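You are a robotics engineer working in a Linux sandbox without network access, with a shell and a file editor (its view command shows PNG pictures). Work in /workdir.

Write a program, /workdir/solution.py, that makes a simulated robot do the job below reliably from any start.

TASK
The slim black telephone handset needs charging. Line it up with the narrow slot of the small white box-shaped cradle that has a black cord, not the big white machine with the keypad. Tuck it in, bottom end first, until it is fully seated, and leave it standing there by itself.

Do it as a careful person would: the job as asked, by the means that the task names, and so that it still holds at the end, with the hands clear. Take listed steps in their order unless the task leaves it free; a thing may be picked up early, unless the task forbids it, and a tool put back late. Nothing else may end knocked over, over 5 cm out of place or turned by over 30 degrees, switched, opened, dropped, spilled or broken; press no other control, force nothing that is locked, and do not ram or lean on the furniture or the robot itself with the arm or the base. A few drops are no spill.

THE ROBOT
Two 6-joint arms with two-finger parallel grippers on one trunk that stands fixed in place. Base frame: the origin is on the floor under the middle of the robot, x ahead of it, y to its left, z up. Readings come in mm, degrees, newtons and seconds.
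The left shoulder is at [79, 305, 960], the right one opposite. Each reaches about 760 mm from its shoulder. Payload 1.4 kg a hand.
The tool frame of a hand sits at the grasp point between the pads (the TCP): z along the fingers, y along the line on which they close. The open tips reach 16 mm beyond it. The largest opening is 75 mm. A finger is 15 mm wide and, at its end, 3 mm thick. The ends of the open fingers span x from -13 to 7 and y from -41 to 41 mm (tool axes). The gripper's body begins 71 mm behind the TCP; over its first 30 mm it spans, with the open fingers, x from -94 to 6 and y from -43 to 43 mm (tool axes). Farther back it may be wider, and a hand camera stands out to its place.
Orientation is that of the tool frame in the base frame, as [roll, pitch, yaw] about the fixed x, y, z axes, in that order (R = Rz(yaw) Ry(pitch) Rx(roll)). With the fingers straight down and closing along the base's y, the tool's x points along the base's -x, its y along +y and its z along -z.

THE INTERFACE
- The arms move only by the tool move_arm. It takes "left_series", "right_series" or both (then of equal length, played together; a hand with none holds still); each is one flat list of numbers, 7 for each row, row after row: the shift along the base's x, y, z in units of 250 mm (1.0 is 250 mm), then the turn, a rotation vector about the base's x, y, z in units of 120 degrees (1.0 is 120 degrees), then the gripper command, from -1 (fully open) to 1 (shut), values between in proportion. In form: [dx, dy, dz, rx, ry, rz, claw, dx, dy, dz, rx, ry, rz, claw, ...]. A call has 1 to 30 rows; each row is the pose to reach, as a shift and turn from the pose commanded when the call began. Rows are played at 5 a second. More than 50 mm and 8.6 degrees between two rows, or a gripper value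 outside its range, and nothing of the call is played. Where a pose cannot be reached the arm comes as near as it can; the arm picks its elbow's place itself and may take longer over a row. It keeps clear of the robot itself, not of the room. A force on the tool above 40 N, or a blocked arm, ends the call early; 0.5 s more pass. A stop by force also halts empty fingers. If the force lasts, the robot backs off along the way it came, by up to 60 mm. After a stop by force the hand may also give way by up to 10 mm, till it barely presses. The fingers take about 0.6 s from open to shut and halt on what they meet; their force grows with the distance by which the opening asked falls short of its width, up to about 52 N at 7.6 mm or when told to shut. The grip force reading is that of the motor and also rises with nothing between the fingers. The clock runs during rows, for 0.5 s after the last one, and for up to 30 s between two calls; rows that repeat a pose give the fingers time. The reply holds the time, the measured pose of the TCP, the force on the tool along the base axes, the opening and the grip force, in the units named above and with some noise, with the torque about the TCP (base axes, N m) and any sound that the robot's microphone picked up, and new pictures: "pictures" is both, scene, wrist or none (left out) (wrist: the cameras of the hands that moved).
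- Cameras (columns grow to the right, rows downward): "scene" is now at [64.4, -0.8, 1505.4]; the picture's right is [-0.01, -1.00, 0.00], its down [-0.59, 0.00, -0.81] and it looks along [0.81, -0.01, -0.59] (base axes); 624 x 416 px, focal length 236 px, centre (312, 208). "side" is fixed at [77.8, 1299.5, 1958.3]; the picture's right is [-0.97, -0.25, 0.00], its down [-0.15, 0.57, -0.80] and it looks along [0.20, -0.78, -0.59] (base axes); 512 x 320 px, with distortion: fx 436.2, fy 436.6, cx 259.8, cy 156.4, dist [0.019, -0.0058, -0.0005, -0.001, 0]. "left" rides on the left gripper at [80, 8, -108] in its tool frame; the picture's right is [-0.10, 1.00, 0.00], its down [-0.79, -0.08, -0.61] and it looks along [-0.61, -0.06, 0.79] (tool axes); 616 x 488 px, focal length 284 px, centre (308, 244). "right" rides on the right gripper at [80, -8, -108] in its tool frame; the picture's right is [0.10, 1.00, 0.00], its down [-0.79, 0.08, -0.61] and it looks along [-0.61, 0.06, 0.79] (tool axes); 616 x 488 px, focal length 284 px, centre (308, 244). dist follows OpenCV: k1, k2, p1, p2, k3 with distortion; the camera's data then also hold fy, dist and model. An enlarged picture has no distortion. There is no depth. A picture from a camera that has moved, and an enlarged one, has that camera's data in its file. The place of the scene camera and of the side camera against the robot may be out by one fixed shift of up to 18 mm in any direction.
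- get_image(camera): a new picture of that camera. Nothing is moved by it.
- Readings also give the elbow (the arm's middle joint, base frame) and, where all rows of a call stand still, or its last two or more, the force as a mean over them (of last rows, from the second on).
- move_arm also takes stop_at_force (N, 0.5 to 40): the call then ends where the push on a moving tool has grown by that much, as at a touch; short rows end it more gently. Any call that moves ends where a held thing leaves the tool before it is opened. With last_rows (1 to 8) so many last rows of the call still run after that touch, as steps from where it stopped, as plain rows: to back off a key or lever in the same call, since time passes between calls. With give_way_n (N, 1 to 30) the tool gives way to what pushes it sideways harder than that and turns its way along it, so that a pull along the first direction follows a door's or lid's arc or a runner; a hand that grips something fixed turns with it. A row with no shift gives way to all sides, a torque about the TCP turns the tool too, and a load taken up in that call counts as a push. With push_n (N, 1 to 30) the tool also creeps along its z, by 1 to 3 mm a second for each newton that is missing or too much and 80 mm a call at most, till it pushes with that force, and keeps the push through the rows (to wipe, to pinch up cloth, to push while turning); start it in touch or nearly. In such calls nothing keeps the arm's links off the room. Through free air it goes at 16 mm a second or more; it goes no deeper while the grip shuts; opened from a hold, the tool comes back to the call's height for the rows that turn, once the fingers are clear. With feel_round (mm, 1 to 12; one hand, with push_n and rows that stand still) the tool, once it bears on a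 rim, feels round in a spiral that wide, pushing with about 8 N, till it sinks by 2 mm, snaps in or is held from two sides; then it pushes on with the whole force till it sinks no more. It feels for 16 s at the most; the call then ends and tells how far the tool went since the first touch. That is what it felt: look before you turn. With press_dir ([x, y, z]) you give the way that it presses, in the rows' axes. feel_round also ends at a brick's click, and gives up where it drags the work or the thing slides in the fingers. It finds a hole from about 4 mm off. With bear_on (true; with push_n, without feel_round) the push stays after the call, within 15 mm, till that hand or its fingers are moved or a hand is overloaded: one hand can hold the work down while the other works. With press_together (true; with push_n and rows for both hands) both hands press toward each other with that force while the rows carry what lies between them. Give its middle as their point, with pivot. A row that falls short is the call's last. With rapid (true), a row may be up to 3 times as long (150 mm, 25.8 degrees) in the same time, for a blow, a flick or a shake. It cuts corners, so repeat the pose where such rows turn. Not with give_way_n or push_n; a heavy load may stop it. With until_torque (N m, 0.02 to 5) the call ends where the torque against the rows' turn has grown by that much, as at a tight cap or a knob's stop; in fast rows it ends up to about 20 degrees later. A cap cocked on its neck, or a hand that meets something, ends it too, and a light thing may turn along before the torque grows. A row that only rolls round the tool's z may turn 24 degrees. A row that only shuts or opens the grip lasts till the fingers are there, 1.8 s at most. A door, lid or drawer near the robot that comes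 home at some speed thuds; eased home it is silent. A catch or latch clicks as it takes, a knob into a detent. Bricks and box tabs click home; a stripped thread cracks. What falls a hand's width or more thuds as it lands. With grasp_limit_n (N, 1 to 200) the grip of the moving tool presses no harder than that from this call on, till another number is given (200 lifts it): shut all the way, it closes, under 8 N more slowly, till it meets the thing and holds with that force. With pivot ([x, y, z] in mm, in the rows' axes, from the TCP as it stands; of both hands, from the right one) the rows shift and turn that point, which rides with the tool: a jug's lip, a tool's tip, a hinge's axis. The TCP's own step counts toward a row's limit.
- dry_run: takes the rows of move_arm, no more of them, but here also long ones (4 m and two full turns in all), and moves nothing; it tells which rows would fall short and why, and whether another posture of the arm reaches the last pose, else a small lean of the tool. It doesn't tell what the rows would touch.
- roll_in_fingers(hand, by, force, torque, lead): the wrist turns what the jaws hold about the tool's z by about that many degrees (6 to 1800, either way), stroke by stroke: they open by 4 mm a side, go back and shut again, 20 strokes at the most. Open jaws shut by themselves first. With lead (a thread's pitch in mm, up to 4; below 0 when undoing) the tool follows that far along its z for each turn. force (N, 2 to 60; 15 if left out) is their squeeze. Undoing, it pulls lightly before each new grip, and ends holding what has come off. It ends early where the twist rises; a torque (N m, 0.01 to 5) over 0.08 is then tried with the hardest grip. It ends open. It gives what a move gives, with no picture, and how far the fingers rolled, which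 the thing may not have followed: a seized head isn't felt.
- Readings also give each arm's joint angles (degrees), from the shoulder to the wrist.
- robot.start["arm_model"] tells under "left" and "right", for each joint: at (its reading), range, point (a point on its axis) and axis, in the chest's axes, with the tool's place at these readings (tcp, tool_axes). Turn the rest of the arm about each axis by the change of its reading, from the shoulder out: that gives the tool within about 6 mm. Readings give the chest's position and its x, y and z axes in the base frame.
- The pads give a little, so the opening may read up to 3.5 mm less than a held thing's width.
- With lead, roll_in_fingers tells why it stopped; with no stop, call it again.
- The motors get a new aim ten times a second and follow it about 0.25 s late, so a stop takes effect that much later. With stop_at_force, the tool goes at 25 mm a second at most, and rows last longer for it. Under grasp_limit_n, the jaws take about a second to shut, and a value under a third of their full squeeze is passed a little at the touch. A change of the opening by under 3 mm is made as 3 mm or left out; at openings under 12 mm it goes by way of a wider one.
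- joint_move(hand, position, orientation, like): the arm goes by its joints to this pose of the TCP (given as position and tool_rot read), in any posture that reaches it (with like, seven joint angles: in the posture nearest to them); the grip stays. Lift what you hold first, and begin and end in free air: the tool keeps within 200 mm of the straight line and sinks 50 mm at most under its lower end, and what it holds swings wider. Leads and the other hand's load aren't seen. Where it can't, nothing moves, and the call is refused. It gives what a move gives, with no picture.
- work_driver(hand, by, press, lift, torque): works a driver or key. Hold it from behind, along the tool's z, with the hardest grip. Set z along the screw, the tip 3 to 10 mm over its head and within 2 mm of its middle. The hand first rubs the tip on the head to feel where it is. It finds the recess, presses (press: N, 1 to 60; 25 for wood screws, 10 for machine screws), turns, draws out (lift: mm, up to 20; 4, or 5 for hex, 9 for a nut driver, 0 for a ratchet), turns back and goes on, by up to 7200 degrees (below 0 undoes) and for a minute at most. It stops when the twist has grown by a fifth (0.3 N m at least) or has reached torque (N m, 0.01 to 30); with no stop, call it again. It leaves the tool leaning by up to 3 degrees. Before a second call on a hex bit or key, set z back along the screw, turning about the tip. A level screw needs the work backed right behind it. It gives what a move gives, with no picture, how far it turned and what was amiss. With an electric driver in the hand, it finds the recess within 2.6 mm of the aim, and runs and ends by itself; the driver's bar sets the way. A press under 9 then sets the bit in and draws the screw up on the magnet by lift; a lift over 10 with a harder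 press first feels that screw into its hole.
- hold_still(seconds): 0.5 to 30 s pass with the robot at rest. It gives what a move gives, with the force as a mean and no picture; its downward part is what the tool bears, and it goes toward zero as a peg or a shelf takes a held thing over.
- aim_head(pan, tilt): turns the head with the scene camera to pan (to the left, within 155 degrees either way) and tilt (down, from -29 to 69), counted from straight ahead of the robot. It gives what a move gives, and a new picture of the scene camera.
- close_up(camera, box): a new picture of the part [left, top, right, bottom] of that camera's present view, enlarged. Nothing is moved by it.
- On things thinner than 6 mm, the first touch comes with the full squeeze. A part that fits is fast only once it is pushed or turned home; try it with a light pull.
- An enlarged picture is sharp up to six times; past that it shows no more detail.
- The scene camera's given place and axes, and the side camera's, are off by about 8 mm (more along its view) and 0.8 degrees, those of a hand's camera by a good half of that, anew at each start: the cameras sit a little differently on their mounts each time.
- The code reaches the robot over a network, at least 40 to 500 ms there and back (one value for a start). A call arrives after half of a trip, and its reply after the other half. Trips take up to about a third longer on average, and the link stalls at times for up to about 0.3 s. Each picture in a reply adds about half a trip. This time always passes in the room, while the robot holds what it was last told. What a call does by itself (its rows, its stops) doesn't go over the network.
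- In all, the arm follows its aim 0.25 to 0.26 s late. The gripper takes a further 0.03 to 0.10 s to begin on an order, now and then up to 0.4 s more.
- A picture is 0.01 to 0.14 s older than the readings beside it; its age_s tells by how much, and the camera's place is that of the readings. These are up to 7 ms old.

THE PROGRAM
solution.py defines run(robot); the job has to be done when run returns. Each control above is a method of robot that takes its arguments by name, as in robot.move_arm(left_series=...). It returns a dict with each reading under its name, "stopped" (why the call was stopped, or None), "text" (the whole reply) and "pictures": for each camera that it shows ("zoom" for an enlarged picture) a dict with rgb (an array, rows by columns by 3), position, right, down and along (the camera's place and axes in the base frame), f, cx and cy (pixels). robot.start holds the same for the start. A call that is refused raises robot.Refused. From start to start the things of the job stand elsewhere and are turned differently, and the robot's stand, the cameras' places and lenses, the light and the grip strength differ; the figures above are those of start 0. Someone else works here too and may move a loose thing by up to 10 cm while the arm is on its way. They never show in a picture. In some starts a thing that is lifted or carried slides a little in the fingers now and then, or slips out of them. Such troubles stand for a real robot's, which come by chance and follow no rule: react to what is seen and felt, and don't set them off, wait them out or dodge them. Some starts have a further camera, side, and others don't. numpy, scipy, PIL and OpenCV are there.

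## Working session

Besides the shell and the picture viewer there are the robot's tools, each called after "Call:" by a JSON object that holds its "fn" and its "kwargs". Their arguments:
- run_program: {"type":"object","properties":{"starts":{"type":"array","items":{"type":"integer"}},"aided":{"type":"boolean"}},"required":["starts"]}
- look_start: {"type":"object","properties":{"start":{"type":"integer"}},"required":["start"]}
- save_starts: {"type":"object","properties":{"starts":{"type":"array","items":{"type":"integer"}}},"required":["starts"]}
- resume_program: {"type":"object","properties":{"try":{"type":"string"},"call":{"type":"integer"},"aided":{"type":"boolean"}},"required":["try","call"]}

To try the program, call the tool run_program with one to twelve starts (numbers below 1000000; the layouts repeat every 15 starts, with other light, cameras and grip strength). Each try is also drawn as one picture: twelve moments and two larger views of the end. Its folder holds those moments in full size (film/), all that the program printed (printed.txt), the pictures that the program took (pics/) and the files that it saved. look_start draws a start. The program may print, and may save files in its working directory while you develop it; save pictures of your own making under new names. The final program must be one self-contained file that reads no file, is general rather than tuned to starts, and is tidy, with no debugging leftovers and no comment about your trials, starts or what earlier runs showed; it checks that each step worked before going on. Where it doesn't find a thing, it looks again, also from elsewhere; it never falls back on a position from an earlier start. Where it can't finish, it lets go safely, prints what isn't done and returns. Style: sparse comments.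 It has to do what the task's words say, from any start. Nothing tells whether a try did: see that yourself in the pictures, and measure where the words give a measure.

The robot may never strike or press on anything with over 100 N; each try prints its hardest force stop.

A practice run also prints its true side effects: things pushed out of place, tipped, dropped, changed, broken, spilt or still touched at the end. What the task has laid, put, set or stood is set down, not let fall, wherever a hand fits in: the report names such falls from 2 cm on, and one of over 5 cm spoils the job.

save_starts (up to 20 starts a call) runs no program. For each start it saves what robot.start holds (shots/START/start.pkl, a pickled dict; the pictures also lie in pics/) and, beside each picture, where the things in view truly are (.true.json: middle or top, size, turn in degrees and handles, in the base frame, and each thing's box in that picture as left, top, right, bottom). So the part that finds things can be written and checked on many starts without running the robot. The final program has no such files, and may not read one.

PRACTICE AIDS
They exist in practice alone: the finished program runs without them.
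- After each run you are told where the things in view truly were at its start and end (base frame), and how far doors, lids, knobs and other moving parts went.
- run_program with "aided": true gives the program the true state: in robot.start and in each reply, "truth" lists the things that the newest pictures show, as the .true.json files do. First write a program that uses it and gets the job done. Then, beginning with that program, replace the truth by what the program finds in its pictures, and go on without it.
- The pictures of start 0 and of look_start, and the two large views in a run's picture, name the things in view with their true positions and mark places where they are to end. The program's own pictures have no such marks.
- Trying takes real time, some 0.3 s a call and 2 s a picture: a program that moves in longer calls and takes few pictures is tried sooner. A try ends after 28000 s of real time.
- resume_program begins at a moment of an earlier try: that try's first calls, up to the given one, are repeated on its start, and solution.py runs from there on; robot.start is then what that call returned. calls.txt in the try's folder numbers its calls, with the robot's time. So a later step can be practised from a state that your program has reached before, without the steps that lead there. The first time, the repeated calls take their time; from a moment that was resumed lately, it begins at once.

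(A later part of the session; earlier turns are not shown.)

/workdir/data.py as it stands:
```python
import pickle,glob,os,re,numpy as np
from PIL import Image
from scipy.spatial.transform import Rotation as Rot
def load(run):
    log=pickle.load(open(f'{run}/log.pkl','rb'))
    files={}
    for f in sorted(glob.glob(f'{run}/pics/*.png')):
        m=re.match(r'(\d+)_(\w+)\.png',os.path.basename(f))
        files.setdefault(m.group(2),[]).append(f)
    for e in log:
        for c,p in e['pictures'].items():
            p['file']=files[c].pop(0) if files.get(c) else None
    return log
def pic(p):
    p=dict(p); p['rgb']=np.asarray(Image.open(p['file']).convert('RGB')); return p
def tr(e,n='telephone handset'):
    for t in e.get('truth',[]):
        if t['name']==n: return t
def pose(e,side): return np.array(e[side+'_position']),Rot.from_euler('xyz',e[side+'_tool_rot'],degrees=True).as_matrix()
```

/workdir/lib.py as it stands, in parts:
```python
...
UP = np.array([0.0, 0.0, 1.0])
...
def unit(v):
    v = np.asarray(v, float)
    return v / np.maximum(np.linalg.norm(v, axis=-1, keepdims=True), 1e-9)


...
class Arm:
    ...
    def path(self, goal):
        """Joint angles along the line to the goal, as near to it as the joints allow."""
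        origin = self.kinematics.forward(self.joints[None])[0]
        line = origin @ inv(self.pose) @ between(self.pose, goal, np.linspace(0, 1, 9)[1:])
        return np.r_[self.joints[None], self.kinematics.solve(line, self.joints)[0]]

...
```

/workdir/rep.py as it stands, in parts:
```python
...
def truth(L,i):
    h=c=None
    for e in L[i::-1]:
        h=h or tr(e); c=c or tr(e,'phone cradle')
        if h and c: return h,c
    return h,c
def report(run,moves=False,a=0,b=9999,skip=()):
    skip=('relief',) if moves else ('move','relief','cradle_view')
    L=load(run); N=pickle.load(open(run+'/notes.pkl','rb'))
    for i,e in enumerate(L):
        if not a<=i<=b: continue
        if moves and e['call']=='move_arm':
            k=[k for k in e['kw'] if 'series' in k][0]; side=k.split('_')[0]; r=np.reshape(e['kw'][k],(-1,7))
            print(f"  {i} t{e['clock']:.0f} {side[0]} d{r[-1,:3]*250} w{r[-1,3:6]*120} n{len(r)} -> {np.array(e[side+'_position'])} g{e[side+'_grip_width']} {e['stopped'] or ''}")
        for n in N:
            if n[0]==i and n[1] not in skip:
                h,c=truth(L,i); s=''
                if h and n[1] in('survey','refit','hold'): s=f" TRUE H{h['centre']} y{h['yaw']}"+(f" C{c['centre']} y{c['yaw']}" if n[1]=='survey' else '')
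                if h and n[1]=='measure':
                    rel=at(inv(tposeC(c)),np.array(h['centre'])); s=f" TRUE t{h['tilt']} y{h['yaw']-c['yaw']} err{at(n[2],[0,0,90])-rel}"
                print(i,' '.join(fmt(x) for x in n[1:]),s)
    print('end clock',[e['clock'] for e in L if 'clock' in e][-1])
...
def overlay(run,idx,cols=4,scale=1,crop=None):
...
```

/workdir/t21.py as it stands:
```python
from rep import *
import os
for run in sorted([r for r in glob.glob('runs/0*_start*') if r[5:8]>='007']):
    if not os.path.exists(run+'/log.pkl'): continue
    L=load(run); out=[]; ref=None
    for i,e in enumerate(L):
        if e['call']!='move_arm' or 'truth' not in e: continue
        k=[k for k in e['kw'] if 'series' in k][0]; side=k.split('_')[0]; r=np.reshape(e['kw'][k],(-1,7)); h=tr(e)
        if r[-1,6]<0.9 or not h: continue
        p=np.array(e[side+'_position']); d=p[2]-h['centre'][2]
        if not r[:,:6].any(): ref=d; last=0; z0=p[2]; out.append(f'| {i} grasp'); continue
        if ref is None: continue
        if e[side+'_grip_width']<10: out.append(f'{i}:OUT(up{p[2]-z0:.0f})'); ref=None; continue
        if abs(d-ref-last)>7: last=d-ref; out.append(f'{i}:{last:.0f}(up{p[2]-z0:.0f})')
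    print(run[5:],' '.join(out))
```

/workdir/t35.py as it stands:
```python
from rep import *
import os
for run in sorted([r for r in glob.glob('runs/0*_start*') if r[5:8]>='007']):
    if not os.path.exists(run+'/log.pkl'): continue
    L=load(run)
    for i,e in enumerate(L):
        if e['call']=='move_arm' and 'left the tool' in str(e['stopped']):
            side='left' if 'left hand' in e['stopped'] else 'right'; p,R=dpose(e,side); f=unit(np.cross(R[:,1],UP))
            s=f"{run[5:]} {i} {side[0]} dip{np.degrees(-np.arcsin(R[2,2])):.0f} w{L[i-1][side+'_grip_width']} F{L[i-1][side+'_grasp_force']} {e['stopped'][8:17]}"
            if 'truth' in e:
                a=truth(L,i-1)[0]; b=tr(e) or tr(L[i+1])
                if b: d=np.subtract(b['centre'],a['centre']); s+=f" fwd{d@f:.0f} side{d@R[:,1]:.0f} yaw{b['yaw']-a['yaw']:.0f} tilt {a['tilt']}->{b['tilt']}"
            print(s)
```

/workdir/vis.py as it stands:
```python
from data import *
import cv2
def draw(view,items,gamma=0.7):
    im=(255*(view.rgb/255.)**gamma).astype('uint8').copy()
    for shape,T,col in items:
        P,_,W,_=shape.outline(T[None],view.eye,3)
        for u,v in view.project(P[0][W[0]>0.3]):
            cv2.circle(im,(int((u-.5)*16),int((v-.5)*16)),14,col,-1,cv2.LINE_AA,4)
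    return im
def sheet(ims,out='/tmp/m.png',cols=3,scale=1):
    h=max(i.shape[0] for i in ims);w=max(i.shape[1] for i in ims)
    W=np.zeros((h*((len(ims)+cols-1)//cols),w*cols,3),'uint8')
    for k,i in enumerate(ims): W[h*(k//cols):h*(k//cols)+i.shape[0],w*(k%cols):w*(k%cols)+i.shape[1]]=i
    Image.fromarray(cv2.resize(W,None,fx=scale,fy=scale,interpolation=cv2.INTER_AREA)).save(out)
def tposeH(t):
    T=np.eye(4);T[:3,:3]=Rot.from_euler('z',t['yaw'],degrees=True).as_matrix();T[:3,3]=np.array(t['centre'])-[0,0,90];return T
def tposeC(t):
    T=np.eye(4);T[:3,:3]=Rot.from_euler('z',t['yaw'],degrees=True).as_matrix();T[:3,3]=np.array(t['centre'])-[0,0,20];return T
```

Call:
{"fn": "run_program", "kwargs": {"starts": [208,203,56,71,67,45,107,103,206,202], "aided": true}}

```text
start 208: the program ran to its end; ended at 111 s after 68 calls; force stops 0; side effects: none; picture: runs/017_start208/film.png
truly, at the start (base frame, mm): telephone handset middle [582.0, 76.0, 1005.0], turned -137.0 degrees; phone cradle slot top [550.0, -160.0, 926.0], turned 90.0 degrees; phone cradle middle [550.0, -160.0, 935.0], turned 0.0 degrees; tissue box middle [480.0, 450.0, 1005.0], turned -88.0 degrees; phone cradle cord middle [655.0, -234.0, 839.0]; phone cradle plug middle [650.0, -212.0, 800.0], turned 0.0 degrees; amber tumbler middle [385.0, 230.0, 965.0], turned -2.0 degrees; cork coaster middle [385.0, 730.0, 919.0], turned 9.0 degrees; trail mix pouch middle [480.0, 260.0, 1000.0], turned -35.0 degrees; recipe box lid middle [509.0, 690.0, 984.0], turned to -0.0 degrees (shut 0.0, open 105.0); candy dish cover middle [390.0, 50.0, 945.0], turned -2.0 degrees; dog treat bag middle [630.0, -340.0, 615.0], turned -20.0 degrees; recipe box middle [510.0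, 690.0, 943.0], turned -90.0 degrees
truly, at the end (base frame, mm): telephone handset middle [554.0, -163.0, 1017.0], turned -179.0 degrees; phone cradle slot top [550.0, -160.0, 926.0], turned 90.0 degrees; trail mix pouch middle [480.0, 260.0, 1000.0], turned -35.0 degrees; tissue box middle [480.0, 450.0, 1005.0], turned -88.0 degrees; amber tumbler middle [385.0, 230.0, 965.0], turned -2.0 degrees; stud finder middle [690.0, 420.0, 1000.0], turned -60.0 degrees; phone cradle middle [550.0, -160.0, 935.0], turned 0.0 degrees; recipe box lid middle [509.0, 690.0, 984.0], turned to -0.0 degrees (shut 0.0, open 105.0); candy dish cover middle [390.0, 50.0, 945.0], turned -2.0 degrees; glasses case lid middle [650.0, 220.0, 952.0], turned to -0.0 degrees (shut 0.0, open 105.0); card index box lid middle [660.0, 650.0, 1062.0], turned to -0.0 degrees (shut 0.0, open 105.0); recipe box middle [510.0, 690.0, 943.0], turned -90.0 degrees
truly, parts that move: recipe box lid turns from 0 (shut) to 105 (open) degrees: -0 at the start, -0 to -0 on the way, -0 at the end; card index box lid turns from 0 (shut) to 105 (open) degrees: -0 at the start, -0 to -0 on the way, -0 at the end; glasses case lid turns from 0 (shut) to 105 (open) degrees: -0 at the start, -0 to -0 on the way, -0 at the end; blind vane turns from -15 (shut) to 60 (open) degrees: 0 at the start, 0 to 0 on the way, 0 at the end
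The handset stands in its cradle.

start 203: the program ran to its end; ended at 167 s after 93 calls; force stops 0; side effects: none; picture: runs/017_start203/film.png
truly, at the start (base frame, mm): telephone handset middle [616.0, 120.0, 1005.0], turned -13.0 degrees; phone cradle slot top [550.0, -60.0, 926.0], turned 90.0 degrees; amber tumbler middle [385.0, 330.0, 965.0], turned -2.0 degrees; tissue box middle [480.0, 550.0, 1005.0], turned -88.0 degrees; trail mix pouch middle [480.0, 360.0, 1000.0], turned -35.0 degrees; phone cradle middle [550.0, -60.0, 935.0], turned 0.0 degrees; phone cradle cord middle [655.0, -134.0, 839.0]; dog treat bag middle [630.0, -240.0, 615.0], turned -20.0 degrees; candy dish cover middle [390.0, 150.0, 945.0], turned -2.0 degrees; cork coaster middle [385.0, 830.0, 919.0], turned 9.0 degrees; recipe box lid middle [509.0, 790.0, 984.0], turned to -0.0 degrees (shut 0.0, open 105.0); recipe box middle [510.0, 790.0, 943.0], turned -90.0 degrees; glasses case lid middle [650.0, 320.0, 952.0], turned to -0.0 degrees (shut 0.0, open 105.0)
truly, at the end (base frame, mm): telephone handset middle [553.0, -60.0, 1017.0], turned 0.0 degrees; phone cradle slot top [550.0, -60.0, 926.0], turned 90.0 degrees; trail mix pouch middle [480.0, 360.0, 1000.0], turned -35.0 degrees; amber tumbler middle [385.0, 330.0, 965.0], turned -2.0 degrees; tissue box middle [480.0, 550.0, 1005.0], turned -88.0 degrees; candy dish cover middle [390.0, 150.0, 945.0], turned -2.0 degrees; glasses case lid middle [650.0, 320.0, 952.0], turned to -0.0 degrees (shut 0.0, open 105.0); glasses case middle [650.0, 320.0, 926.0], turned -80.0 degrees; stud finder middle [690.0, 520.0, 1000.0], turned -60.0 degrees
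truly, parts that move: recipe box lid turns from 0 (shut) to 105 (open) degrees: -0 at the start, -0 to -0 on the way, -0 at the end; glasses case lid turns from 0 (shut) to 105 (open) degrees: -0 at the start, -0 to -0 on the way, -0 at the end; blind vane turns from -15 (shut) to 60 (open) degrees: 0 at the start, 0 to 0 on the way, 0 at the end; blind vane turns from -15 (shut) to 60 (open) degrees: 0 at the start, 0 to 0 on the way, 0 at the end; blind vane turns from -15 (shut) to 60 (open) degrees: 0 at the start, 0 to 0 on the way, 0 at the end
Setback: the handset slipped out of the fingers.
The handset stands in its cradle.

start 56: the program ran to its end; ended at 445 s after 233 calls; force stops 0; side effects: none; picture: runs/017_start56/film.png
truly, at the start (base frame, mm): telephone handset middle [593.0, 154.0, 1005.0], turned 135.0 degrees; phone cradle slot top [550.0, -110.0, 926.0], turned 90.0 degrees; phone cradle middle [550.0, -110.0, 935.0], turned 0.0 degrees; amber tumbler middle [385.0, 280.0, 965.0], turned -2.0 degrees; tissue box middle [480.0, 500.0, 1005.0], turned -88.0 degrees; phone cradle cord middle [655.0, -184.0, 839.0]; trail mix pouch middle [480.0, 310.0, 1000.0], turned -35.0 degrees; phone cradle plug middle [650.0, -162.0, 800.0], turned 0.0 degrees; dog treat bag middle [630.0, -290.0, 615.0], turned -20.0 degrees; cork coaster middle [385.0, 780.0, 919.0], turned 9.0 degrees; recipe box lid middle [509.0, 740.0, 984.0], turned to -0.0 degrees (shut 0.0, open 105.0); recipe box middle [510.0, 740.0, 943.0], turned -90.0 degrees; candy dish cover middle [390.0, 100.0, 945.0], turned -2.0 degrees
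truly, at the end (base frame, mm): telephone handset middle [596.0, 311.0, 929.0], turned 173.0 degrees; phone cradle slot top [550.0, -110.0, 926.0], turned 90.0 degrees; trail mix pouch middle [475.0, 324.0, 1000.0], turned -24.0 degrees; amber tumbler middle [385.0, 280.0, 965.0], turned -2.0 degrees; tissue box middle [480.0, 500.0, 1005.0], turned -88.0 degrees; candy dish cover middle [390.0, 100.0, 945.0], turned -2.0 degrees; stud finder middle [690.0, 470.0, 1000.0], turned -60.0 degrees; glasses case lid middle [687.0, 278.0, 952.0], turned to -0.0 degrees (shut 0.0, open 105.0); phone cradle middle [550.0, -110.0, 935.0], turned 0.0 degrees
truly, parts that move: recipe box lid turns from 0 (shut) to 105 (open) degrees: -0 at the start, -0 to -0 on the way, -0 at the end; card index box lid turns from 0 (shut) to 105 (open) degrees: -0 at the start, -0 to -0 on the way, -0 at the end; glasses case lid turns from 0 (shut) to 105 (open) degrees: -0 at the start, -0 to -0 on the way, -0 at the end
Setback: the right arm stopped: stopped in row 2 (right hand): the held thing left the tool; the commanded pose is now the measured one.
Setback: the handset slipped out of the fingers.
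Setback: the handset isn't in sight.
Setback: the handset isn't in sight.
Setback: the handset isn't in sight.
Setback: the handset isn't in sight.
Setback: the handset isn't in sight.
Setback: the handset isn't in sight.
Not done: the handset isn't seated in its cradle.

start 71: the program ran to its end; ended at 248 s after 138 calls; force stops 0; side effects: none; picture: runs/017_start71/film.png
truly, at the start (base frame, mm): telephone handset middle [593.0, 154.0, 1005.0], turned 135.0 degrees; phone cradle slot top [550.0, -110.0, 926.0], turned 90.0 degrees; phone cradle middle [550.0, -110.0, 935.0], turned 0.0 degrees; amber tumbler middle [385.0, 280.0, 965.0], turned -2.0 degrees; tissue box middle [480.0, 500.0, 1005.0], turned -88.0 degrees; phone cradle cord middle [655.0, -184.0, 839.0]; trail mix pouch middle [480.0, 310.0, 1000.0], turned -35.0 degrees; dog treat bag middle [630.0, -290.0, 615.0], turned -20.0 degrees; cork coaster middle [385.0, 780.0, 919.0], turned 9.0 degrees; recipe box lid middle [509.0, 740.0, 984.0], turned to -0.0 degrees (shut 0.0, open 105.0); recipe box middle [510.0, 740.0, 943.0], turned -90.0 degrees; candy dish cover middle [390.0, 100.0, 945.0], turned -2.0 degrees
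truly, at the end (base frame, mm): telephone handset middle [553.0, -112.0, 1017.0], turned 179.0 degrees; phone cradle slot top [550.0, -110.0, 926.0], turned 90.0 degrees; trail mix pouch middle [480.0, 310.0, 1000.0], turned -35.0 degrees; amber tumbler middle [385.0, 280.0, 965.0], turned -2.0 degrees; tissue box middle [480.0, 500.0, 1005.0], turned -88.0 degrees; candy dish cover middle [390.0, 100.0, 945.0], turned -2.0 degrees; glasses case lid middle [650.0, 270.0, 952.0], turned to -0.0 degrees (shut 0.0, open 105.0); stud finder middle [690.0, 470.0, 1000.0], turned -60.0 degrees; glasses case middle [650.0, 270.0, 926.0], turned -80.0 degrees; phone cradle middle [550.0, -110.0, 935.0], turned 0.0 degrees
truly, parts that move: recipe box lid turns from 0 (shut) to 105 (open) degrees: -0 at the start, -0 to -0 on the way, -0 at the end; card index box lid turns from 0 (shut) to 105 (open) degrees: -0 at the start, -0 to -0 on the way, -0 at the end; glasses case lid turns from 0 (shut) to 105 (open) degrees: -0 at the start, -0 to -0 on the way, -0 at the end; blind vane turns from -15 (shut) to 60 (open) degrees: 0 at the start, 0 to 0 on the way, 0 at the end; blind vane turns from -15 (shut) to 60 (open) degrees: 0 at the start, 0 to 0 on the way, 0 at the end; blind vane turns from -15 (shut) to 60 (open) degrees: 0 at the start, 0 to 0 on the way, 0 at the end
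Setback: the handset slipped out of the fingers.
The handset stands in its cradle.

start 67: the program ran to its end; ended at 498 s after 262 calls; force stops 0; side effects: none; picture: runs/017_start67/film.png
truly, at the start (base frame, mm): telephone handset middle [534.0, 158.0, 1005.0], turned 81.0 degrees; phone cradle slot top [550.0, -110.0, 926.0], turned 90.0 degrees; amber tumbler middle [385.0, 280.0, 965.0], turned -2.0 degrees; phone cradle middle [550.0, -110.0, 935.0], turned 0.0 degrees; tissue box middle [480.0, 500.0, 1005.0], turned -88.0 degrees; trail mix pouch middle [480.0, 310.0, 1000.0], turned -35.0 degrees; phone cradle cord middle [655.0, -184.0, 839.0]; phone cradle plug middle [650.0, -162.0, 800.0], turned 0.0 degrees; dog treat bag middle [630.0, -290.0, 615.0], turned -20.0 degrees; cork coaster middle [385.0, 780.0, 919.0], turned 9.0 degrees; recipe box lid middle [509.0, 740.0, 984.0], turned to -0.0 degrees (shut 0.0, open 105.0); candy dish cover middle [390.0, 100.0, 945.0], turned -2.0 degrees; recipe box middle [510.0, 740.0, 943.0], turned -90.0 degrees
truly, at the end (base frame, mm): telephone handset middle [588.0, 294.0, 929.0], turned 177.0 degrees; phone cradle slot top [550.0, -110.0, 926.0], turned 90.0 degrees; trail mix pouch middle [480.0, 310.0, 1000.0], turned -35.0 degrees; amber tumbler middle [385.0, 280.0, 965.0], turned -2.0 degrees; tissue box middle [480.0, 500.0, 1005.0], turned -88.0 degrees; candy dish cover middle [390.0, 100.0, 945.0], turned -2.0 degrees; stud finder middle [690.0, 470.0, 1000.0], turned -60.0 degrees; glasses case lid middle [660.0, 275.0, 952.0], turned to -0.0 degrees (shut 0.0, open 105.0); phone cradle middle [550.0, -110.0, 935.0], turned 0.0 degrees; glasses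 case middle [661.0, 275.0, 926.0], turned -88.0 degrees
truly, parts that move: recipe box lid turns from 0 (shut) to 105 (open) degrees: -0 at the start, -0 to -0 on the way, -0 at the end; card index box lid turns from 0 (shut) to 105 (open) degrees: -0 at the start, -0 to -0 on the way, -0 at the end; glasses case lid turns from 0 (shut) to 105 (open) degrees: -0 at the start, -0 to -0 on the way, -0 at the end
Setback: the handset slipped out of the fingers.
Setback: the handset isn't in sight.
Setback: the handset isn't in sight.
Setback: the handset isn't in sight.
Setback: the handset isn't in sight.
Setback: the handset isn't in sight.
Setback: the handset isn't in sight.
Setback: the handset isn't in sight.
Not done: the handset isn't seated in its cradle.

start 45: the program ran to its end; ended at 171 s after 105 calls; force stops 0; side effects: none; picture: runs/017_start45/film.png
truly, at the start (base frame, mm): telephone handset middle [527.0, -73.0, 1005.0], turned -137.0 degrees; phone cradle slot top [600.0, -160.0, 926.0], turned 90.0 degrees; amber tumbler middle [435.0, 230.0, 965.0], turned -2.0 degrees; phone cradle middle [600.0, -160.0, 935.0], turned 0.0 degrees; tissue box middle [530.0, 450.0, 1005.0], turned -88.0 degrees; trail mix pouch middle [530.0, 260.0, 1000.0], turned -35.0 degrees; phone cradle cord middle [705.0, -234.0, 839.0]; phone cradle plug middle [700.0, -212.0, 800.0], turned 0.0 degrees; candy dish cover middle [440.0, 50.0, 945.0], turned -2.0 degrees; dog treat bag middle [680.0, -340.0, 615.0], turned -20.0 degrees; end cupboard left door middle [409.0, 390.0, 493.0], turned to 0.0 degrees (shut 0.0, open 100.0); recipe box middle [560.0, 690.0, 943.0], turned -90.0 degrees; recipe box lid middle [559.0,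 690.0, 984.0], turned to -0.0 degrees (shut 0.0, open 105.0); glasses case middle [700.0, 220.0, 926.0], turned -80.0 degrees; glasses case lid middle [700.0, 220.0, 952.0], turned to -0.0 degrees (shut 0.0, open 105.0)
truly, at the end (base frame, mm): telephone handset middle [601.0, -163.0, 1017.0], turned -179.0 degrees; phone cradle slot top [600.0, -160.0, 926.0], turned 90.0 degrees; trail mix pouch middle [530.0, 260.0, 1000.0], turned -35.0 degrees; amber tumbler middle [435.0, 230.0, 965.0], turned -2.0 degrees; tissue box middle [530.0, 450.0, 1005.0], turned -88.0 degrees; phone cradle middle [600.0, -160.0, 935.0], turned 0.0 degrees; candy dish cover middle [440.0, 50.0, 945.0], turned -2.0 degrees; recipe box lid middle [559.0, 690.0, 984.0], turned to -0.0 degrees (shut 0.0, open 105.0); stud finder middle [740.0, 420.0, 1000.0], turned -60.0 degrees
truly, parts that move: end cupboard left door turns from 0 (shut) to 100 (open) degrees: 0 at the start, 0 to 0 on the way, 0 at the end; recipe box lid turns from 0 (shut) to 105 (open) degrees: -0 at the start, -0 to -0 on the way, -0 at the end; glasses case lid turns from 0 (shut) to 105 (open) degrees: -0 at the start, -0 to -0 on the way, -0 at the end; blind vane turns from -15 (shut) to 60 (open) degrees: 0 at the start, 0 to 0 on the way, 0 at the end
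Setback: the handset slid down to the fingertips.
The handset stands in its cradle.

start 107: the program ran to its end; ended at 107 s after 66 calls; force stops 0; side effects: none; picture: runs/017_start107/film.png
truly, at the start (base frame, mm): telephone handset middle [621.0, 118.0, 1005.0], turned -22.0 degrees; phone cradle slot top [550.0, -60.0, 926.0], turned 90.0 degrees; amber tumbler middle [385.0, 330.0, 965.0], turned -2.0 degrees; trail mix pouch middle [480.0, 360.0, 1000.0], turned -35.0 degrees; tissue box middle [480.0, 550.0, 1005.0], turned -88.0 degrees; phone cradle middle [550.0, -60.0, 935.0], turned 0.0 degrees; phone cradle cord middle [655.0, -134.0, 839.0]; phone cradle plug middle [650.0, -112.0, 800.0], turned 0.0 degrees; candy dish cover middle [390.0, 150.0, 945.0], turned -2.0 degrees; dog treat bag middle [630.0, -240.0, 615.0], turned -20.0 degrees; cork coaster middle [385.0, 830.0, 919.0], turned 9.0 degrees; recipe box lid middle [509.0, 790.0, 984.0], turned to -0.0 degrees (shut 0.0, open 105.0); glasses case lid middle [650.0, 320.0, 952.0], turned to -0.0 degrees (shut 0.0, open 105.0); recipe box middle [510.0, 790.0, 943.0], turned -90.0 degrees; glasses case middle [650.0, 320.0, 926.0], turned -80.0 degrees
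truly, at the end (base frame, mm): telephone handset middle [554.0, -62.0, 1017.0], turned 1.0 degrees; phone cradle slot top [550.0, -60.0, 926.0], turned 90.0 degrees; trail mix pouch middle [480.0, 360.0, 1000.0], turned -35.0 degrees; amber tumbler middle [385.0, 330.0, 965.0], turned -2.0 degrees; tissue box middle [480.0, 550.0, 1005.0], turned -88.0 degrees; candy dish cover middle [390.0, 150.0, 945.0], turned -2.0 degrees; glasses case lid middle [650.0, 320.0, 952.0], turned to -0.0 degrees (shut 0.0, open 105.0); glasses case middle [650.0, 320.0, 926.0], turned -80.0 degrees; stud finder middle [690.0, 520.0, 1000.0], turned -60.0 degrees
truly, parts that move: recipe box lid turns from 0 (shut) to 105 (open) degrees: -0 at the start, -0 to -0 on the way, -0 at the end; glasses case lid turns from 0 (shut) to 105 (open) degrees: -0 at the start, -0 to -0 on the way, -0 at the end; blind vane turns from -15 (shut) to 60 (open) degrees: 0 at the start, 0 to 0 on the way, 0 at the end; blind vane turns from -15 (shut) to 60 (open) degrees: 0 at the start, 0 to 0 on the way, 0 at the end
The handset stands in its cradle.

start 103: the program ran to its end; ended at 114 s after 68 calls; force stops 0; side effects: none; picture: runs/017_start103/film.png
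truly, at the start (base frame, mm): telephone handset middle [582.0, 76.0, 1005.0], turned -137.0 degrees; phone cradle slot top [550.0, -160.0, 926.0], turned 90.0 degrees; phone cradle middle [550.0, -160.0, 935.0], turned 0.0 degrees; tissue box middle [480.0, 450.0, 1005.0], turned -88.0 degrees; phone cradle cord middle [655.0, -234.0, 839.0]; phone cradle plug middle [650.0, -212.0, 800.0], turned 0.0 degrees; amber tumbler middle [385.0, 230.0, 965.0], turned -2.0 degrees; trail mix pouch middle [480.0, 260.0, 1000.0], turned -35.0 degrees; cork coaster middle [385.0, 730.0, 919.0], turned 9.0 degrees; candy dish cover middle [390.0, 50.0, 945.0], turned -2.0 degrees; recipe box lid middle [509.0, 690.0, 984.0], turned to -0.0 degrees (shut 0.0, open 105.0); dog treat bag middle [630.0, -340.0, 615.0], turned -20.0 degrees; recipe box middle [510.0, 690.0, 943.0], turned -90.0 degrees
truly, at the end (base frame, mm): telephone handset middle [554.0, -160.0, 1017.0], turned 180.0 degrees; phone cradle slot top [550.0, -160.0, 926.0], turned 90.0 degrees; trail mix pouch middle [480.0, 260.0, 1000.0], turned -35.0 degrees; tissue box middle [480.0, 450.0, 1005.0], turned -88.0 degrees; amber tumbler middle [385.0, 230.0, 965.0], turned -2.0 degrees; stud finder middle [690.0, 420.0, 1000.0], turned -60.0 degrees; phone cradle middle [550.0, -160.0, 935.0], turned 0.0 degrees; recipe box lid middle [509.0, 690.0, 984.0], turned to -0.0 degrees (shut 0.0, open 105.0); candy dish cover middle [390.0, 50.0, 945.0], turned -2.0 degrees; glasses case lid middle [650.0, 220.0, 952.0], turned to -0.0 degrees (shut 0.0, open 105.0); card index box lid middle [660.0, 650.0, 1062.0], turned to -0.0 degrees (shut 0.0, open 105.0); recipe box middle [510.0, 690.0, 943.0], turned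 -90.0 degrees
truly, parts that move: recipe box lid turns from 0 (shut) to 105 (open) degrees: -0 at the start, -0 to -0 on the way, -0 at the end; card index box lid turns from 0 (shut) to 105 (open) degrees: -0 at the start, -0 to -0 on the way, -0 at the end; glasses case lid turns from 0 (shut) to 105 (open) degrees: -0 at the start, -0 to -0 on the way, -0 at the end
The handset stands in its cradle.

start 206: the program ran to its end; ended at 186 s after 113 calls; force stops 0; side effects: none; picture: runs/017_start206/film.png
truly, at the start (base frame, mm): telephone handset middle [593.0, 154.0, 1005.0], turned 135.0 degrees; phone cradle slot top [550.0, -110.0, 926.0], turned 90.0 degrees; phone cradle middle [550.0, -110.0, 935.0], turned 0.0 degrees; amber tumbler middle [385.0, 280.0, 965.0], turned -2.0 degrees; tissue box middle [480.0, 500.0, 1005.0], turned -88.0 degrees; phone cradle cord middle [655.0, -184.0, 839.0]; trail mix pouch middle [480.0, 310.0, 1000.0], turned -35.0 degrees; phone cradle plug middle [650.0, -162.0, 800.0], turned 0.0 degrees; dog treat bag middle [630.0, -290.0, 615.0], turned -20.0 degrees; cork coaster middle [385.0, 780.0, 919.0], turned 9.0 degrees; recipe box lid middle [509.0, 740.0, 984.0], turned to -0.0 degrees (shut 0.0, open 105.0); recipe box middle [510.0, 740.0, 943.0], turned -90.0 degrees; candy dish cover middle [390.0, 100.0, 945.0], turned -2.0 degrees
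truly, at the end (base frame, mm): telephone handset middle [552.0, -110.0, 1017.0], turned 178.0 degrees; phone cradle slot top [550.0, -110.0, 926.0], turned 90.0 degrees; trail mix pouch middle [480.0, 310.0, 1000.0], turned -35.0 degrees; amber tumbler middle [385.0, 280.0, 965.0], turned -2.0 degrees; tissue box middle [480.0, 500.0, 1005.0], turned -88.0 degrees; candy dish cover middle [390.0, 100.0, 945.0], turned -2.0 degrees; glasses case lid middle [650.0, 270.0, 952.0], turned to -0.0 degrees (shut 0.0, open 105.0); stud finder middle [690.0, 470.0, 1000.0], turned -60.0 degrees; glasses case middle [650.0, 270.0, 926.0], turned -80.0 degrees; phone cradle middle [550.0, -110.0, 935.0], turned 0.0 degrees
truly, parts that move: recipe box lid turns from 0 (shut) to 105 (open) degrees: -0 at the start, -0 to -0 on the way, -0 at the end; card index box lid turns from 0 (shut) to 105 (open) degrees: -0 at the start, -0 to -0 on the way, -0 at the end; glasses case lid turns from 0 (shut) to 105 (open) degrees: -0 at the start, -0 to -0 on the way, -0 at the end
The handset stands in its cradle.

start 202: the program ran to its end; ended at 489 s after 207 calls; force stops 0; side effects: none; picture: runs/017_start202/film.png
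truly, at the start (base frame, mm): telephone handset middle [534.0, 158.0, 1005.0], turned 81.0 degrees; phone cradle slot top [550.0, -110.0, 926.0], turned 90.0 degrees; amber tumbler middle [385.0, 280.0, 965.0], turned -2.0 degrees; phone cradle middle [550.0, -110.0, 935.0], turned 0.0 degrees; tissue box middle [480.0, 500.0, 1005.0], turned -88.0 degrees; trail mix pouch middle [480.0, 310.0, 1000.0], turned -35.0 degrees; phone cradle cord middle [655.0, -184.0, 839.0]; phone cradle plug middle [650.0, -162.0, 800.0], turned 0.0 degrees; dog treat bag middle [630.0, -290.0, 615.0], turned -20.0 degrees; cork coaster middle [385.0, 780.0, 919.0], turned 9.0 degrees; recipe box lid middle [509.0, 740.0, 984.0], turned to -0.0 degrees (shut 0.0, open 105.0); candy dish cover middle [390.0, 100.0, 945.0], turned -2.0 degrees; recipe box middle [510.0, 740.0, 943.0], turned -90.0 degrees
truly, at the end (base frame, mm): telephone handset middle [554.0, -112.0, 1017.0], turned 1.0 degrees; phone cradle slot top [550.0, -110.0, 926.0], turned 90.0 degrees; trail mix pouch middle [480.0, 310.0, 1000.0], turned -35.0 degrees; amber tumbler middle [385.0, 280.0, 965.0], turned -2.0 degrees; tissue box middle [480.0, 500.0, 1005.0], turned -88.0 degrees; candy dish cover middle [390.0, 100.0, 945.0], turned -2.0 degrees; glasses case lid middle [650.0, 270.0, 952.0], turned to -0.0 degrees (shut 0.0, open 105.0); stud finder middle [690.0, 470.0, 1000.0], turned -60.0 degrees; phone cradle middle [550.0, -110.0, 935.0], turned 0.0 degrees; glasses case middle [650.0, 270.0, 926.0], turned -80.0 degrees
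truly, parts that move: recipe box lid turns from 0 (shut) to 105 (open) degrees: -0 at the start, -0 to -0 on the way, -0 at the end; card index box lid turns from 0 (shut) to 105 (open) degrees: -0 at the start, -0 to -0 on the way, -0 at the end; glasses case lid turns from 0 (shut) to 105 (open) degrees: -0 at the start, -0 to -0 on the way, -0 at the end; blind vane turns from -15 (shut) to 60 (open) degrees: 0 at the start, 0 to 0 on the way, 0 at the end
Setback: the handset isn't where it was.
Setback: the handset isn't where it was.
Setback: the handset isn't where it was.
Setback: the handset isn't where it was.
Setback: the handset isn't where it was.
Setback: the handset isn't where it was.
Setback: the handset isn't where it was.
The handset stands in its cradle.
```

```bash
cd /workdir && sed -i "s/r\[5:8\]>='007'/r[5:8]>=sys.argv[1]/" t21.py t35.py && python3 t21.py 017 | cut -c1-200; for r in 56 67; do python3 rep.py runs/017_start$r m 14 62 | grep -v "^[0-9]* move\|locate" | cut -c1-190 | awk '/setback/{c++} c<2 || !d++ {print}' | head -45; done; python3 rep.py runs/017_start202 x 0 70 | grep -v locate | cut -c1-200
```

```text
017_start103 | 27 grasp 28:45(up74)
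017_start107 | 24 grasp
017_start202 | 163 grasp
017_start203 | 26 grasp 27:OUT(up82) | 50 grasp 54:8(up109)
017_start206 | 24 grasp | 62 grasp
017_start208 | 24 grasp
017_start45 | 25 grasp 26:33(up74) | 63 grasp 67:9(up91)
017_start56 | 24 grasp 26:183(up107) 27:OUT(up16)
017_start67 | 22 grasp 23:OUT(up83)
017_start71 | 25 grasp | 67 grasp 68:OUT(up73) | 94 grasp
14 survey <572.1 155.5 915.0 y140 t0.0,0.0> <539.9 -107.4 915.0 y1 t0.0,0.0>  TRUE H[593.0, 154.0, 1005.0] y135.0 C[550.0, -110.0, 935.0] y0.0
14 plan 1 1 <595.0 95.0 915.0 y150 t0.0,0.0> [129.6  -0.   13.6] [ 0.6  0.8 -0.1] 21.00 21.43 
  15 t32 r d[173.7 466.7  20.7] w[ 14.8 -33.2  48.1] n17 -> [ 508.3   84.  1217. ] g75.0 
  16 t34 r d[ -1.2  -8.5 -68.6] w[-0.  -0.4 -0.5] n6 -> [ 508.8   82.7 1144.6] g75.0 
17 refit <602.2 152.1 905.9 y139 t0.7,-1.3> 0.97 0.97  TRUE H[593.0, 154.0, 1005.0] y135.0
  18 t38 r d[ 61.8  33.  -65.4] w[-0.1  0.3 -0.3] n8 -> [ 564.9  113.8 1083.8] g75.0 
19 refit <596.2 144.7 908.4 y141 t-2.9,2.0> 0.99 1.00  TRUE H[593.0, 154.0, 1005.0] y135.0
  20 t42 r d[ 26.8  31.  -38.7] w[-0.3  1.1 -0.6] n5 -> [ 596.2  140.5 1048.5] g75.0 
21 refit <596.8 149.5 909.5 y139 t-1.6,0.9> 0.98 0.96  TRUE H[593.0, 154.0, 1005.0] y135.0
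  22 t44 r d[ 2.6 12.7 -8.8] w[0.  0.1 0.3] n2 -> [ 597.6  154.2 1039.8] g75.0 
23 refit <597.3 149.2 911.1 y141 t-2.0,1.0> 0.97 0.99  TRUE H[593.0, 154.0, 1005.0] y135.0
  24 t50 r d[0. 0. 0.] w[0. 0. 0.] n7 -> [ 598.9  154.1 1040.4] g50.4 
  25 t52 r d[ 0.  -0.1 85. ] w[ 0. -0. -0.] n8 -> [ 598.9  153.3 1105.7] g50.4 
  26 t55 r d[-2.6 -1.2 40.1] w[ 3.2 -4.2 -0.1] n2 -> [ 600.7  154.6 1147.2] g26.9 stopped in row 2 (right hand): the held thing left the tool; the commanded pose is now the measured one
26 setback the right arm stopped: stopped in row 2 (right hand): the held thing left the tool; the commanded pose is now the measured one 
  27 t57 r d[ -2.5  -1.6 -82.2] w[-3.3  3.2  0. ] n10 -> [ 600.1  153.4 1056.5] g0.0 
27 setback the handset slipped out of the fingers 
14 survey <520.0 159.4 915.0 y86 t0.0,0.0> <542.3 -106.5 915.0 y1 t0.0,0.0>  TRUE H[534.0, 158.0, 1005.0] y81.0 C[550.0, -110.0, 935.0] y0.0
14 plan 1 0 <542.3 -106.5 927.0 y1 t0.0,0.0> [135.   0.   0.] [0.1 1.  0. ] 22.09 25.00 
  15 t30 r d[176.4 445.7  31.3] w[ 30.4 -33.   82.3] n19 -> [ 511.6   63.2 1232.6] g75.0 
  16 t32 r d[ -0.1  -6.3 -78.6] w[-0.2 -0.4 -0.2] n7 -> [ 514.6   62.2 1142.1] g75.0 
17 refit <526.7 159.9 918.7 y81 t2.9,1.7> 1.00 0.95  TRUE H[534.0, 158.0, 1005.0] y81.0
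  18 t35 r d[ 16.7  46.9 -48.8] w[-0.1 -0.3 -0.6] n5 -> [ 526.1  103.9 1103.9] g75.0 
19 refit <521.3 181.9 924.1 y81 t3.9,2.9> 0.84 0.98  TRUE H[534.0, 158.0, 1005.0] y81.0
  20 t39 r d[  0.4  58.  -37.1] w[-0.3  1.2  0.1] n6 -> [ 529.2  162.6 1067.5] g75.0 
21 refit <524.0 165.8 925.0 y82 t0.4,1.3> 1.00 0.99  TRUE H[534.0, 158.0, 1005.0] y81.0
  22 t46 r d[0. 0. 0.] w[0. 0. 0.] n7 -> [ 528.9  163.2 1068. ] g28.1 
  23 t50 r d[ 0.1  0.1 85. ] w[ 0. -0. -0.] n9 -> [ 529.3  163.1 1150.7] g0.0 stopped in row 9 (right hand): the held thing left the tool; the commanded pose is now the measured one
23 setback the handset slipped out of the fingers 
  24 t52 r d[0. 0. 0.] w[0. 0. 0.] n7 -> [ 529.3  163.  1151.2] g74.9 
  25 t55 r d[ -9.3 -54.9  66. ] w[ 0.8 -1.5  0.3] n7 -> [ 522.4  110.9 1207.7] g74.9 
  26 t56 r d[ -7.9 -31.1  59.9] w[ 3.2 -0.9 -1.6] n5 -> [ 511.3   79.8 1275.1] g74.9 
  27 t61 r d[-170.1 -462.3  -80.7] w[-32.5  38.3 -80.5] n21 -> [ 343.9 -382.7 1195.6] g74.9 
  38 t81 r d[ 51.7 192.8 -35.2] w[-1.6 15.4 15. ] n7 -> [ 391.5 -194.4 1162.3] g74.9 
  39 t83 r d[ 3.1  2.3 -2.4] w[0.1 0.1 0.1] n4 -> [ 394.7 -192.3 1160.8] g74.9 
  49 t98 r d[ -57.9 -186.3   39.7] w[  1.8 -17.8 -14.8] n7 -> [ 336.7 -378.1 1198.5] g74.9 
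  50 t100 l d[  57.2 -186.9  -42.7] w[  1.   18.2 -15.4] n7 -> [ 394.6  191.  1158.6] g75.0 
  51 t102 l d[-3.1  3.4  7.3] w[ 0.2 -2.   0.7] n4 -> [ 394.9  193.  1160.1] g75.0 
  61 t118 l d[-53.5 188.1  38. ] w[ -1.9 -17.2  14.5] n7 -> [ 340.2  382.3 1196.1] g75.0 
61 setback the handset isn't in sight 
14 survey <543.7 159.3 915.0 y87 t0.0,0.0> <561.8 -108.1 915.0 y-0 t0.0,0.0>  TRUE H[534.0, 158.0, 1005.0] y81.0 C[550.0, -110.0, 935.0] y0.0
14 plan 1 0 <561.8 -108.1 927.0 y-0 t0.0,0.0> [134.3   0.  -14.1] [0.  1.  0.1] 16.22 25.00 
17 refit <517.1 163.8 932.4 y-87 t-3.3,1.4> 0.97 0.64  TRUE H[534.0, 158.0, 1005.0] y81.0
19 refit <520.0 149.9 930.6 y84 t-7.5,0.6> 0.68 0.99  TRUE H[534.0, 158.0, 1005.0] y81.0
19 setback the handset isn't where it was 
32 survey <542.9 159.3 915.0 y85 t0.0,0.0> <560.7 -107.8 915.0 y-0 t0.0,0.0>  TRUE H[534.0, 158.0, 1005.0] y81.0 C[550.0, -110.0, 935.0] y0.0
32 plan 1 0 <560.7 -107.8 927.0 y-0 t0.0,0.0> [134.3   0.  -14.1] [0.1 1.  0.1] 20.96 25.00 
35 refit <521.2 170.0 931.2 y-90 t1.4,0.1> 0.96 0.71  TRUE H[534.0, 158.0, 1005.0] y81.0
38 refit <518.4 150.6 928.8 y86 t-6.7,1.2> 0.70 0.99  TRUE H[534.0, 158.0, 1005.0] y81.0
38 setback the handset isn't where it was 
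52 survey <542.7 159.1 915.0 y87 t0.0,0.0> <561.0 -107.8 915.0 y-0 t0.0,0.0>  TRUE H[534.0, 158.0, 1005.0] y81.0 C[550.0, -110.0, 935.0] y0.0
52 plan 1 0 <561.0 -107.8 927.0 y-0 t0.0,0.0> [134.3   0.  -14.1] [0.  1.  0.1] 17.46 25.00 
55 refit <516.3 167.7 932.1 y-89 t-3.2,1.0> 0.88 0.66  TRUE H[534.0, 158.0, 1005.0] y81.0
58 refit <518.3 154.0 928.1 y86 t-4.6,1.2> 0.71 0.99  TRUE H[534.0, 158.0, 1005.0] y81.0
58 setback the handset isn't where it was 
end clock 489.2
```

```bash
cd /workdir && cat > t35.py <<'E'
from rep import *
import os
for run in sorted([r for r in glob.glob('runs/0*_start*') if r[5:8]>=sys.argv[1]]):
    if not os.path.exists(run+'/log.pkl'): continue
    L=load(run)
    for i,e in enumerate(L):
        if e['call']=='move_arm' and 'left the tool' in str(e['stopped']):
            side='left' if 'left hand' in e['stopped'] else 'right'; p,R=dpose(e,side); f=unit(np.cross(R[:,1],UP))
            b4=[x for x in L[:i] if side+'_grip_width' in x][-1]
            s=f"{run[5:]} {i} {side[0]} dip{np.degrees(-np.arcsin(R[2,2])):.0f} roll{np.degrees(np.arcsin(R[2,1])):.1f} w{b4[side+'_grip_width']} F{b4[side+'_grasp_force']} {e['stopped'][8:17]}"
            if 'truth' in e:
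                a=truth(L,i-1)[0]; 
                for k in (i,i+1,i+4):
                    b=tr(L[k])
                    if b: d=np.subtract(b['centre'],a['centre']); s+=f" | fwd{d@f:.0f} side{d@R[:,1]:.0f} z{b['centre'][2]:.0f} yaw{b['yaw']-a['yaw']:.0f} tilt{b['tilt']}"
                s+=f" from z{a['centre'][2]} t{a['tilt']}"
            print(s)
E
python3 t35.py 007; python3 -c "
from rep import *
overlay('runs/017_start202',[17,19,35,38,55,58],cols=3,scale=.8)"
```

```text
010_start45 20 r dip28 roll-0.6 w27.5 F51.6 in row 2  | fwd56 side-106 z970 yaw-8 tilt91 | fwd103 side-90 z929 yaw-12 tilt90 | fwd103 side-90 z929 yaw-12 tilt90 from z1040.0 t1Traceback (most recent call last):
  File "/workdir/t35.py", line 14, in <module>
    b=tr(L[k])
         ~^^^
IndexError: list index out of range
```

View /tmp/m.png

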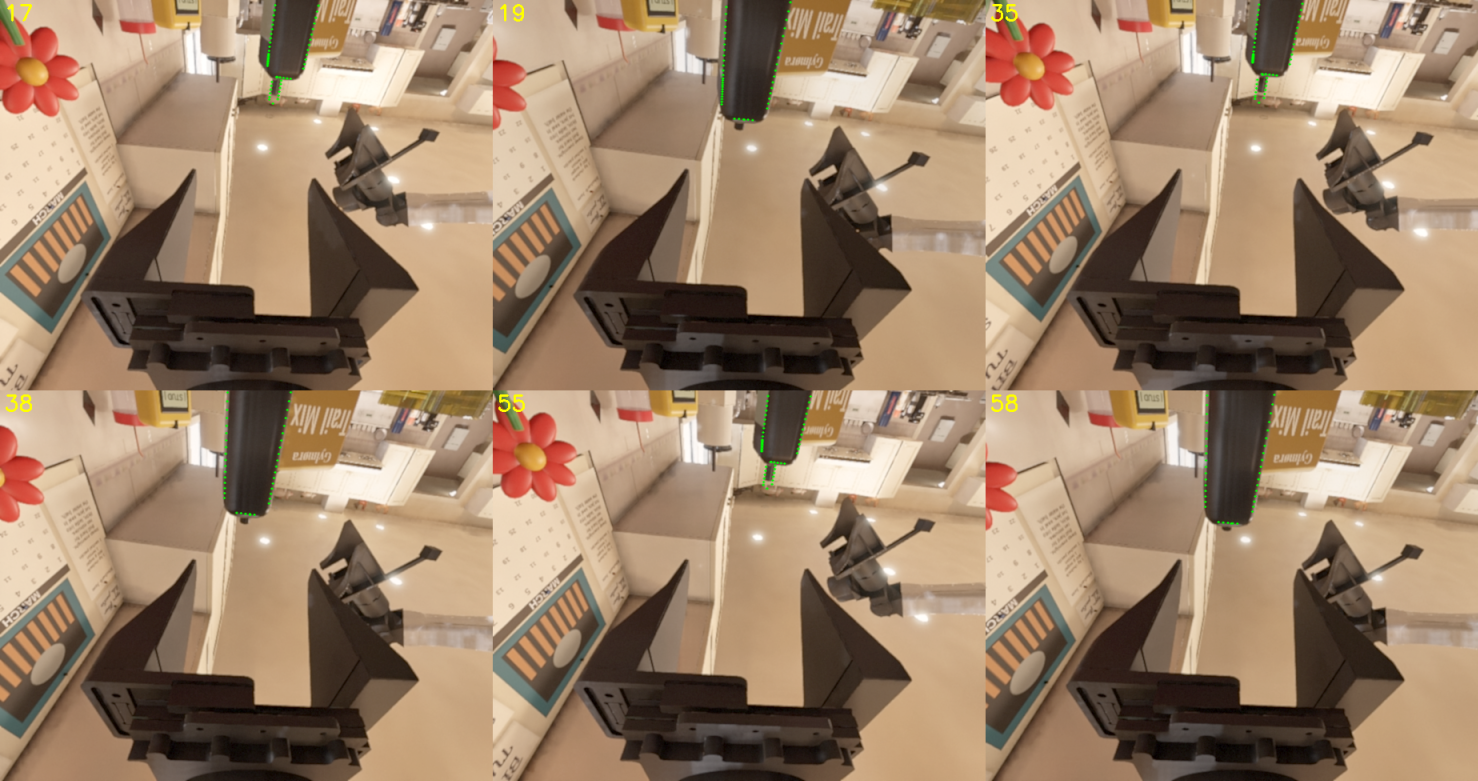

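```bash
cd /workdir && sed -i 's/for k in (i,i+1,i+4):/for k in (i,min(i+4,len(L)-1)):/' t35.py && python3 t35.py 007
```

```text
010_start45 20 r dip28 roll-0.6 w27.5 F51.6 in row 2  | fwd56 side-106 z970 yaw-8 tilt91 | fwd103 side-90 z929 yaw-12 tilt90 from z1040.0 t1
010_start52 102 r dip0 roll0.2 w27.7 F53.5 in row 7  | fwd3 side-2 z1005 yaw-1 tilt0 | fwd3 side-2 z1005 yaw-1 tilt0 from z1005.0 t1
011_start45 18 r dip31 roll0.5 w27.5 F51.8 in row 8  | fwd-9 side3 z1005 yaw-1 tilt0 | fwd-9 side3 z1005 yaw-1 tilt0 from z1005.0 t1
011_start51 99 r dip33 roll0.1 w27.6 F51.8 in row 7  | fwd3 side-1 z1005 yaw-1 tilt1 | fwd2 side2 z1005 yaw-1 tilt0 from z1005.0 t1
011_start56 17 l dip5 roll-0.1 w27.6 F49.7 in row 7  | fwd-10 side-12 z1005 yaw-4 tilt1 | fwd-10 side-10 z1005 yaw-4 tilt0 from z1005.0 t0
011_start56 89 l dip6 roll-2.3 w27.1 F50.7 in row 12 | fwd-10 side74 z1015 yaw-28 tilt24 | fwd-10 side74 z1015 yaw-28 tilt24 from z1044.0 t1
012_start56 19 l dip5 roll-0.1 w27.6 F49.5 in row 8  | fwd13 side-11 z1005 yaw-16 tilt0 | fwd13 side-11 z1005 yaw-16 tilt0 from z1005.0 t0
014_start56 25 r dip6 roll-0.1 w49.9 F49.9 in row 8  | fwd9 side16 z1005 yaw21 tilt1 | fwd11 side16 z1005 yaw21 tilt0 from z1005.0 t1
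014_start56 48 l dip30 roll0.2 w27.8 F49.4 in row 7  | fwd7 side9 z1005 yaw2 tilt1 | fwd7 side8 z1005 yaw2 tilt0 from z1005.0 t0
014_start67 79 l dip-0 roll-0.0 w50.1 F52.8 in row 8  | fwd85 side71 z961 yaw40 tilt70 | fwd85 side71 z961 yaw40 tilt70 from z1005.0 t1
014_start71 26 r dip-0 roll0.1 w50.0 F49.4 in row 8  | fwd77 side100 z929 yaw32 tilt90 | fwd77 side100 z929 yaw32 tilt90 from z1005.0 t1
015_start107 24 l dip14 roll-0.1 w27.5 F50.3 in row 8  | fwd-9 side-0 z1006 yaw-1 tilt2 | fwd-9 side3 z1005 yaw-1 tilt0 from z1005.0 t1
016_start203 25 l dip15 roll0.4 w27.4 F57.7 in row 8 
016_start208 28 r dip15 roll-0.1 w27.3 F53.6 in row 5 
017_start203 27 l dip12 roll0.2 w27.8 F16.4 in row 8  | fwd-15 side13 z1005 yaw-2 tilt1 | fwd-15 side12 z1005 yaw-2 tilt0 from z1006.0 t3
017_start56 26 r dip3 roll-0.6 w50.4 F15.2 in row 2  | fwd122 side100 z929 yaw37 tilt90 | fwd122 side100 z929 yaw37 tilt90 from z1069.0 t3
017_start67 23 r dip0 roll0.4 w28.1 F15.7 in row 9  | fwd139 side-45 z929 yaw92 tilt90 | fwd139 side-45 z929 yaw92 tilt90 from z1005.0 t0
017_start71 68 l dip-0 roll-0.2 w27.8 F15.0 in row 7  | fwd-11 side-2 z1005 yaw0 tilt0 | fwd-11 side-2 z1005 yaw0 tilt0 from z1005.0 t0
```

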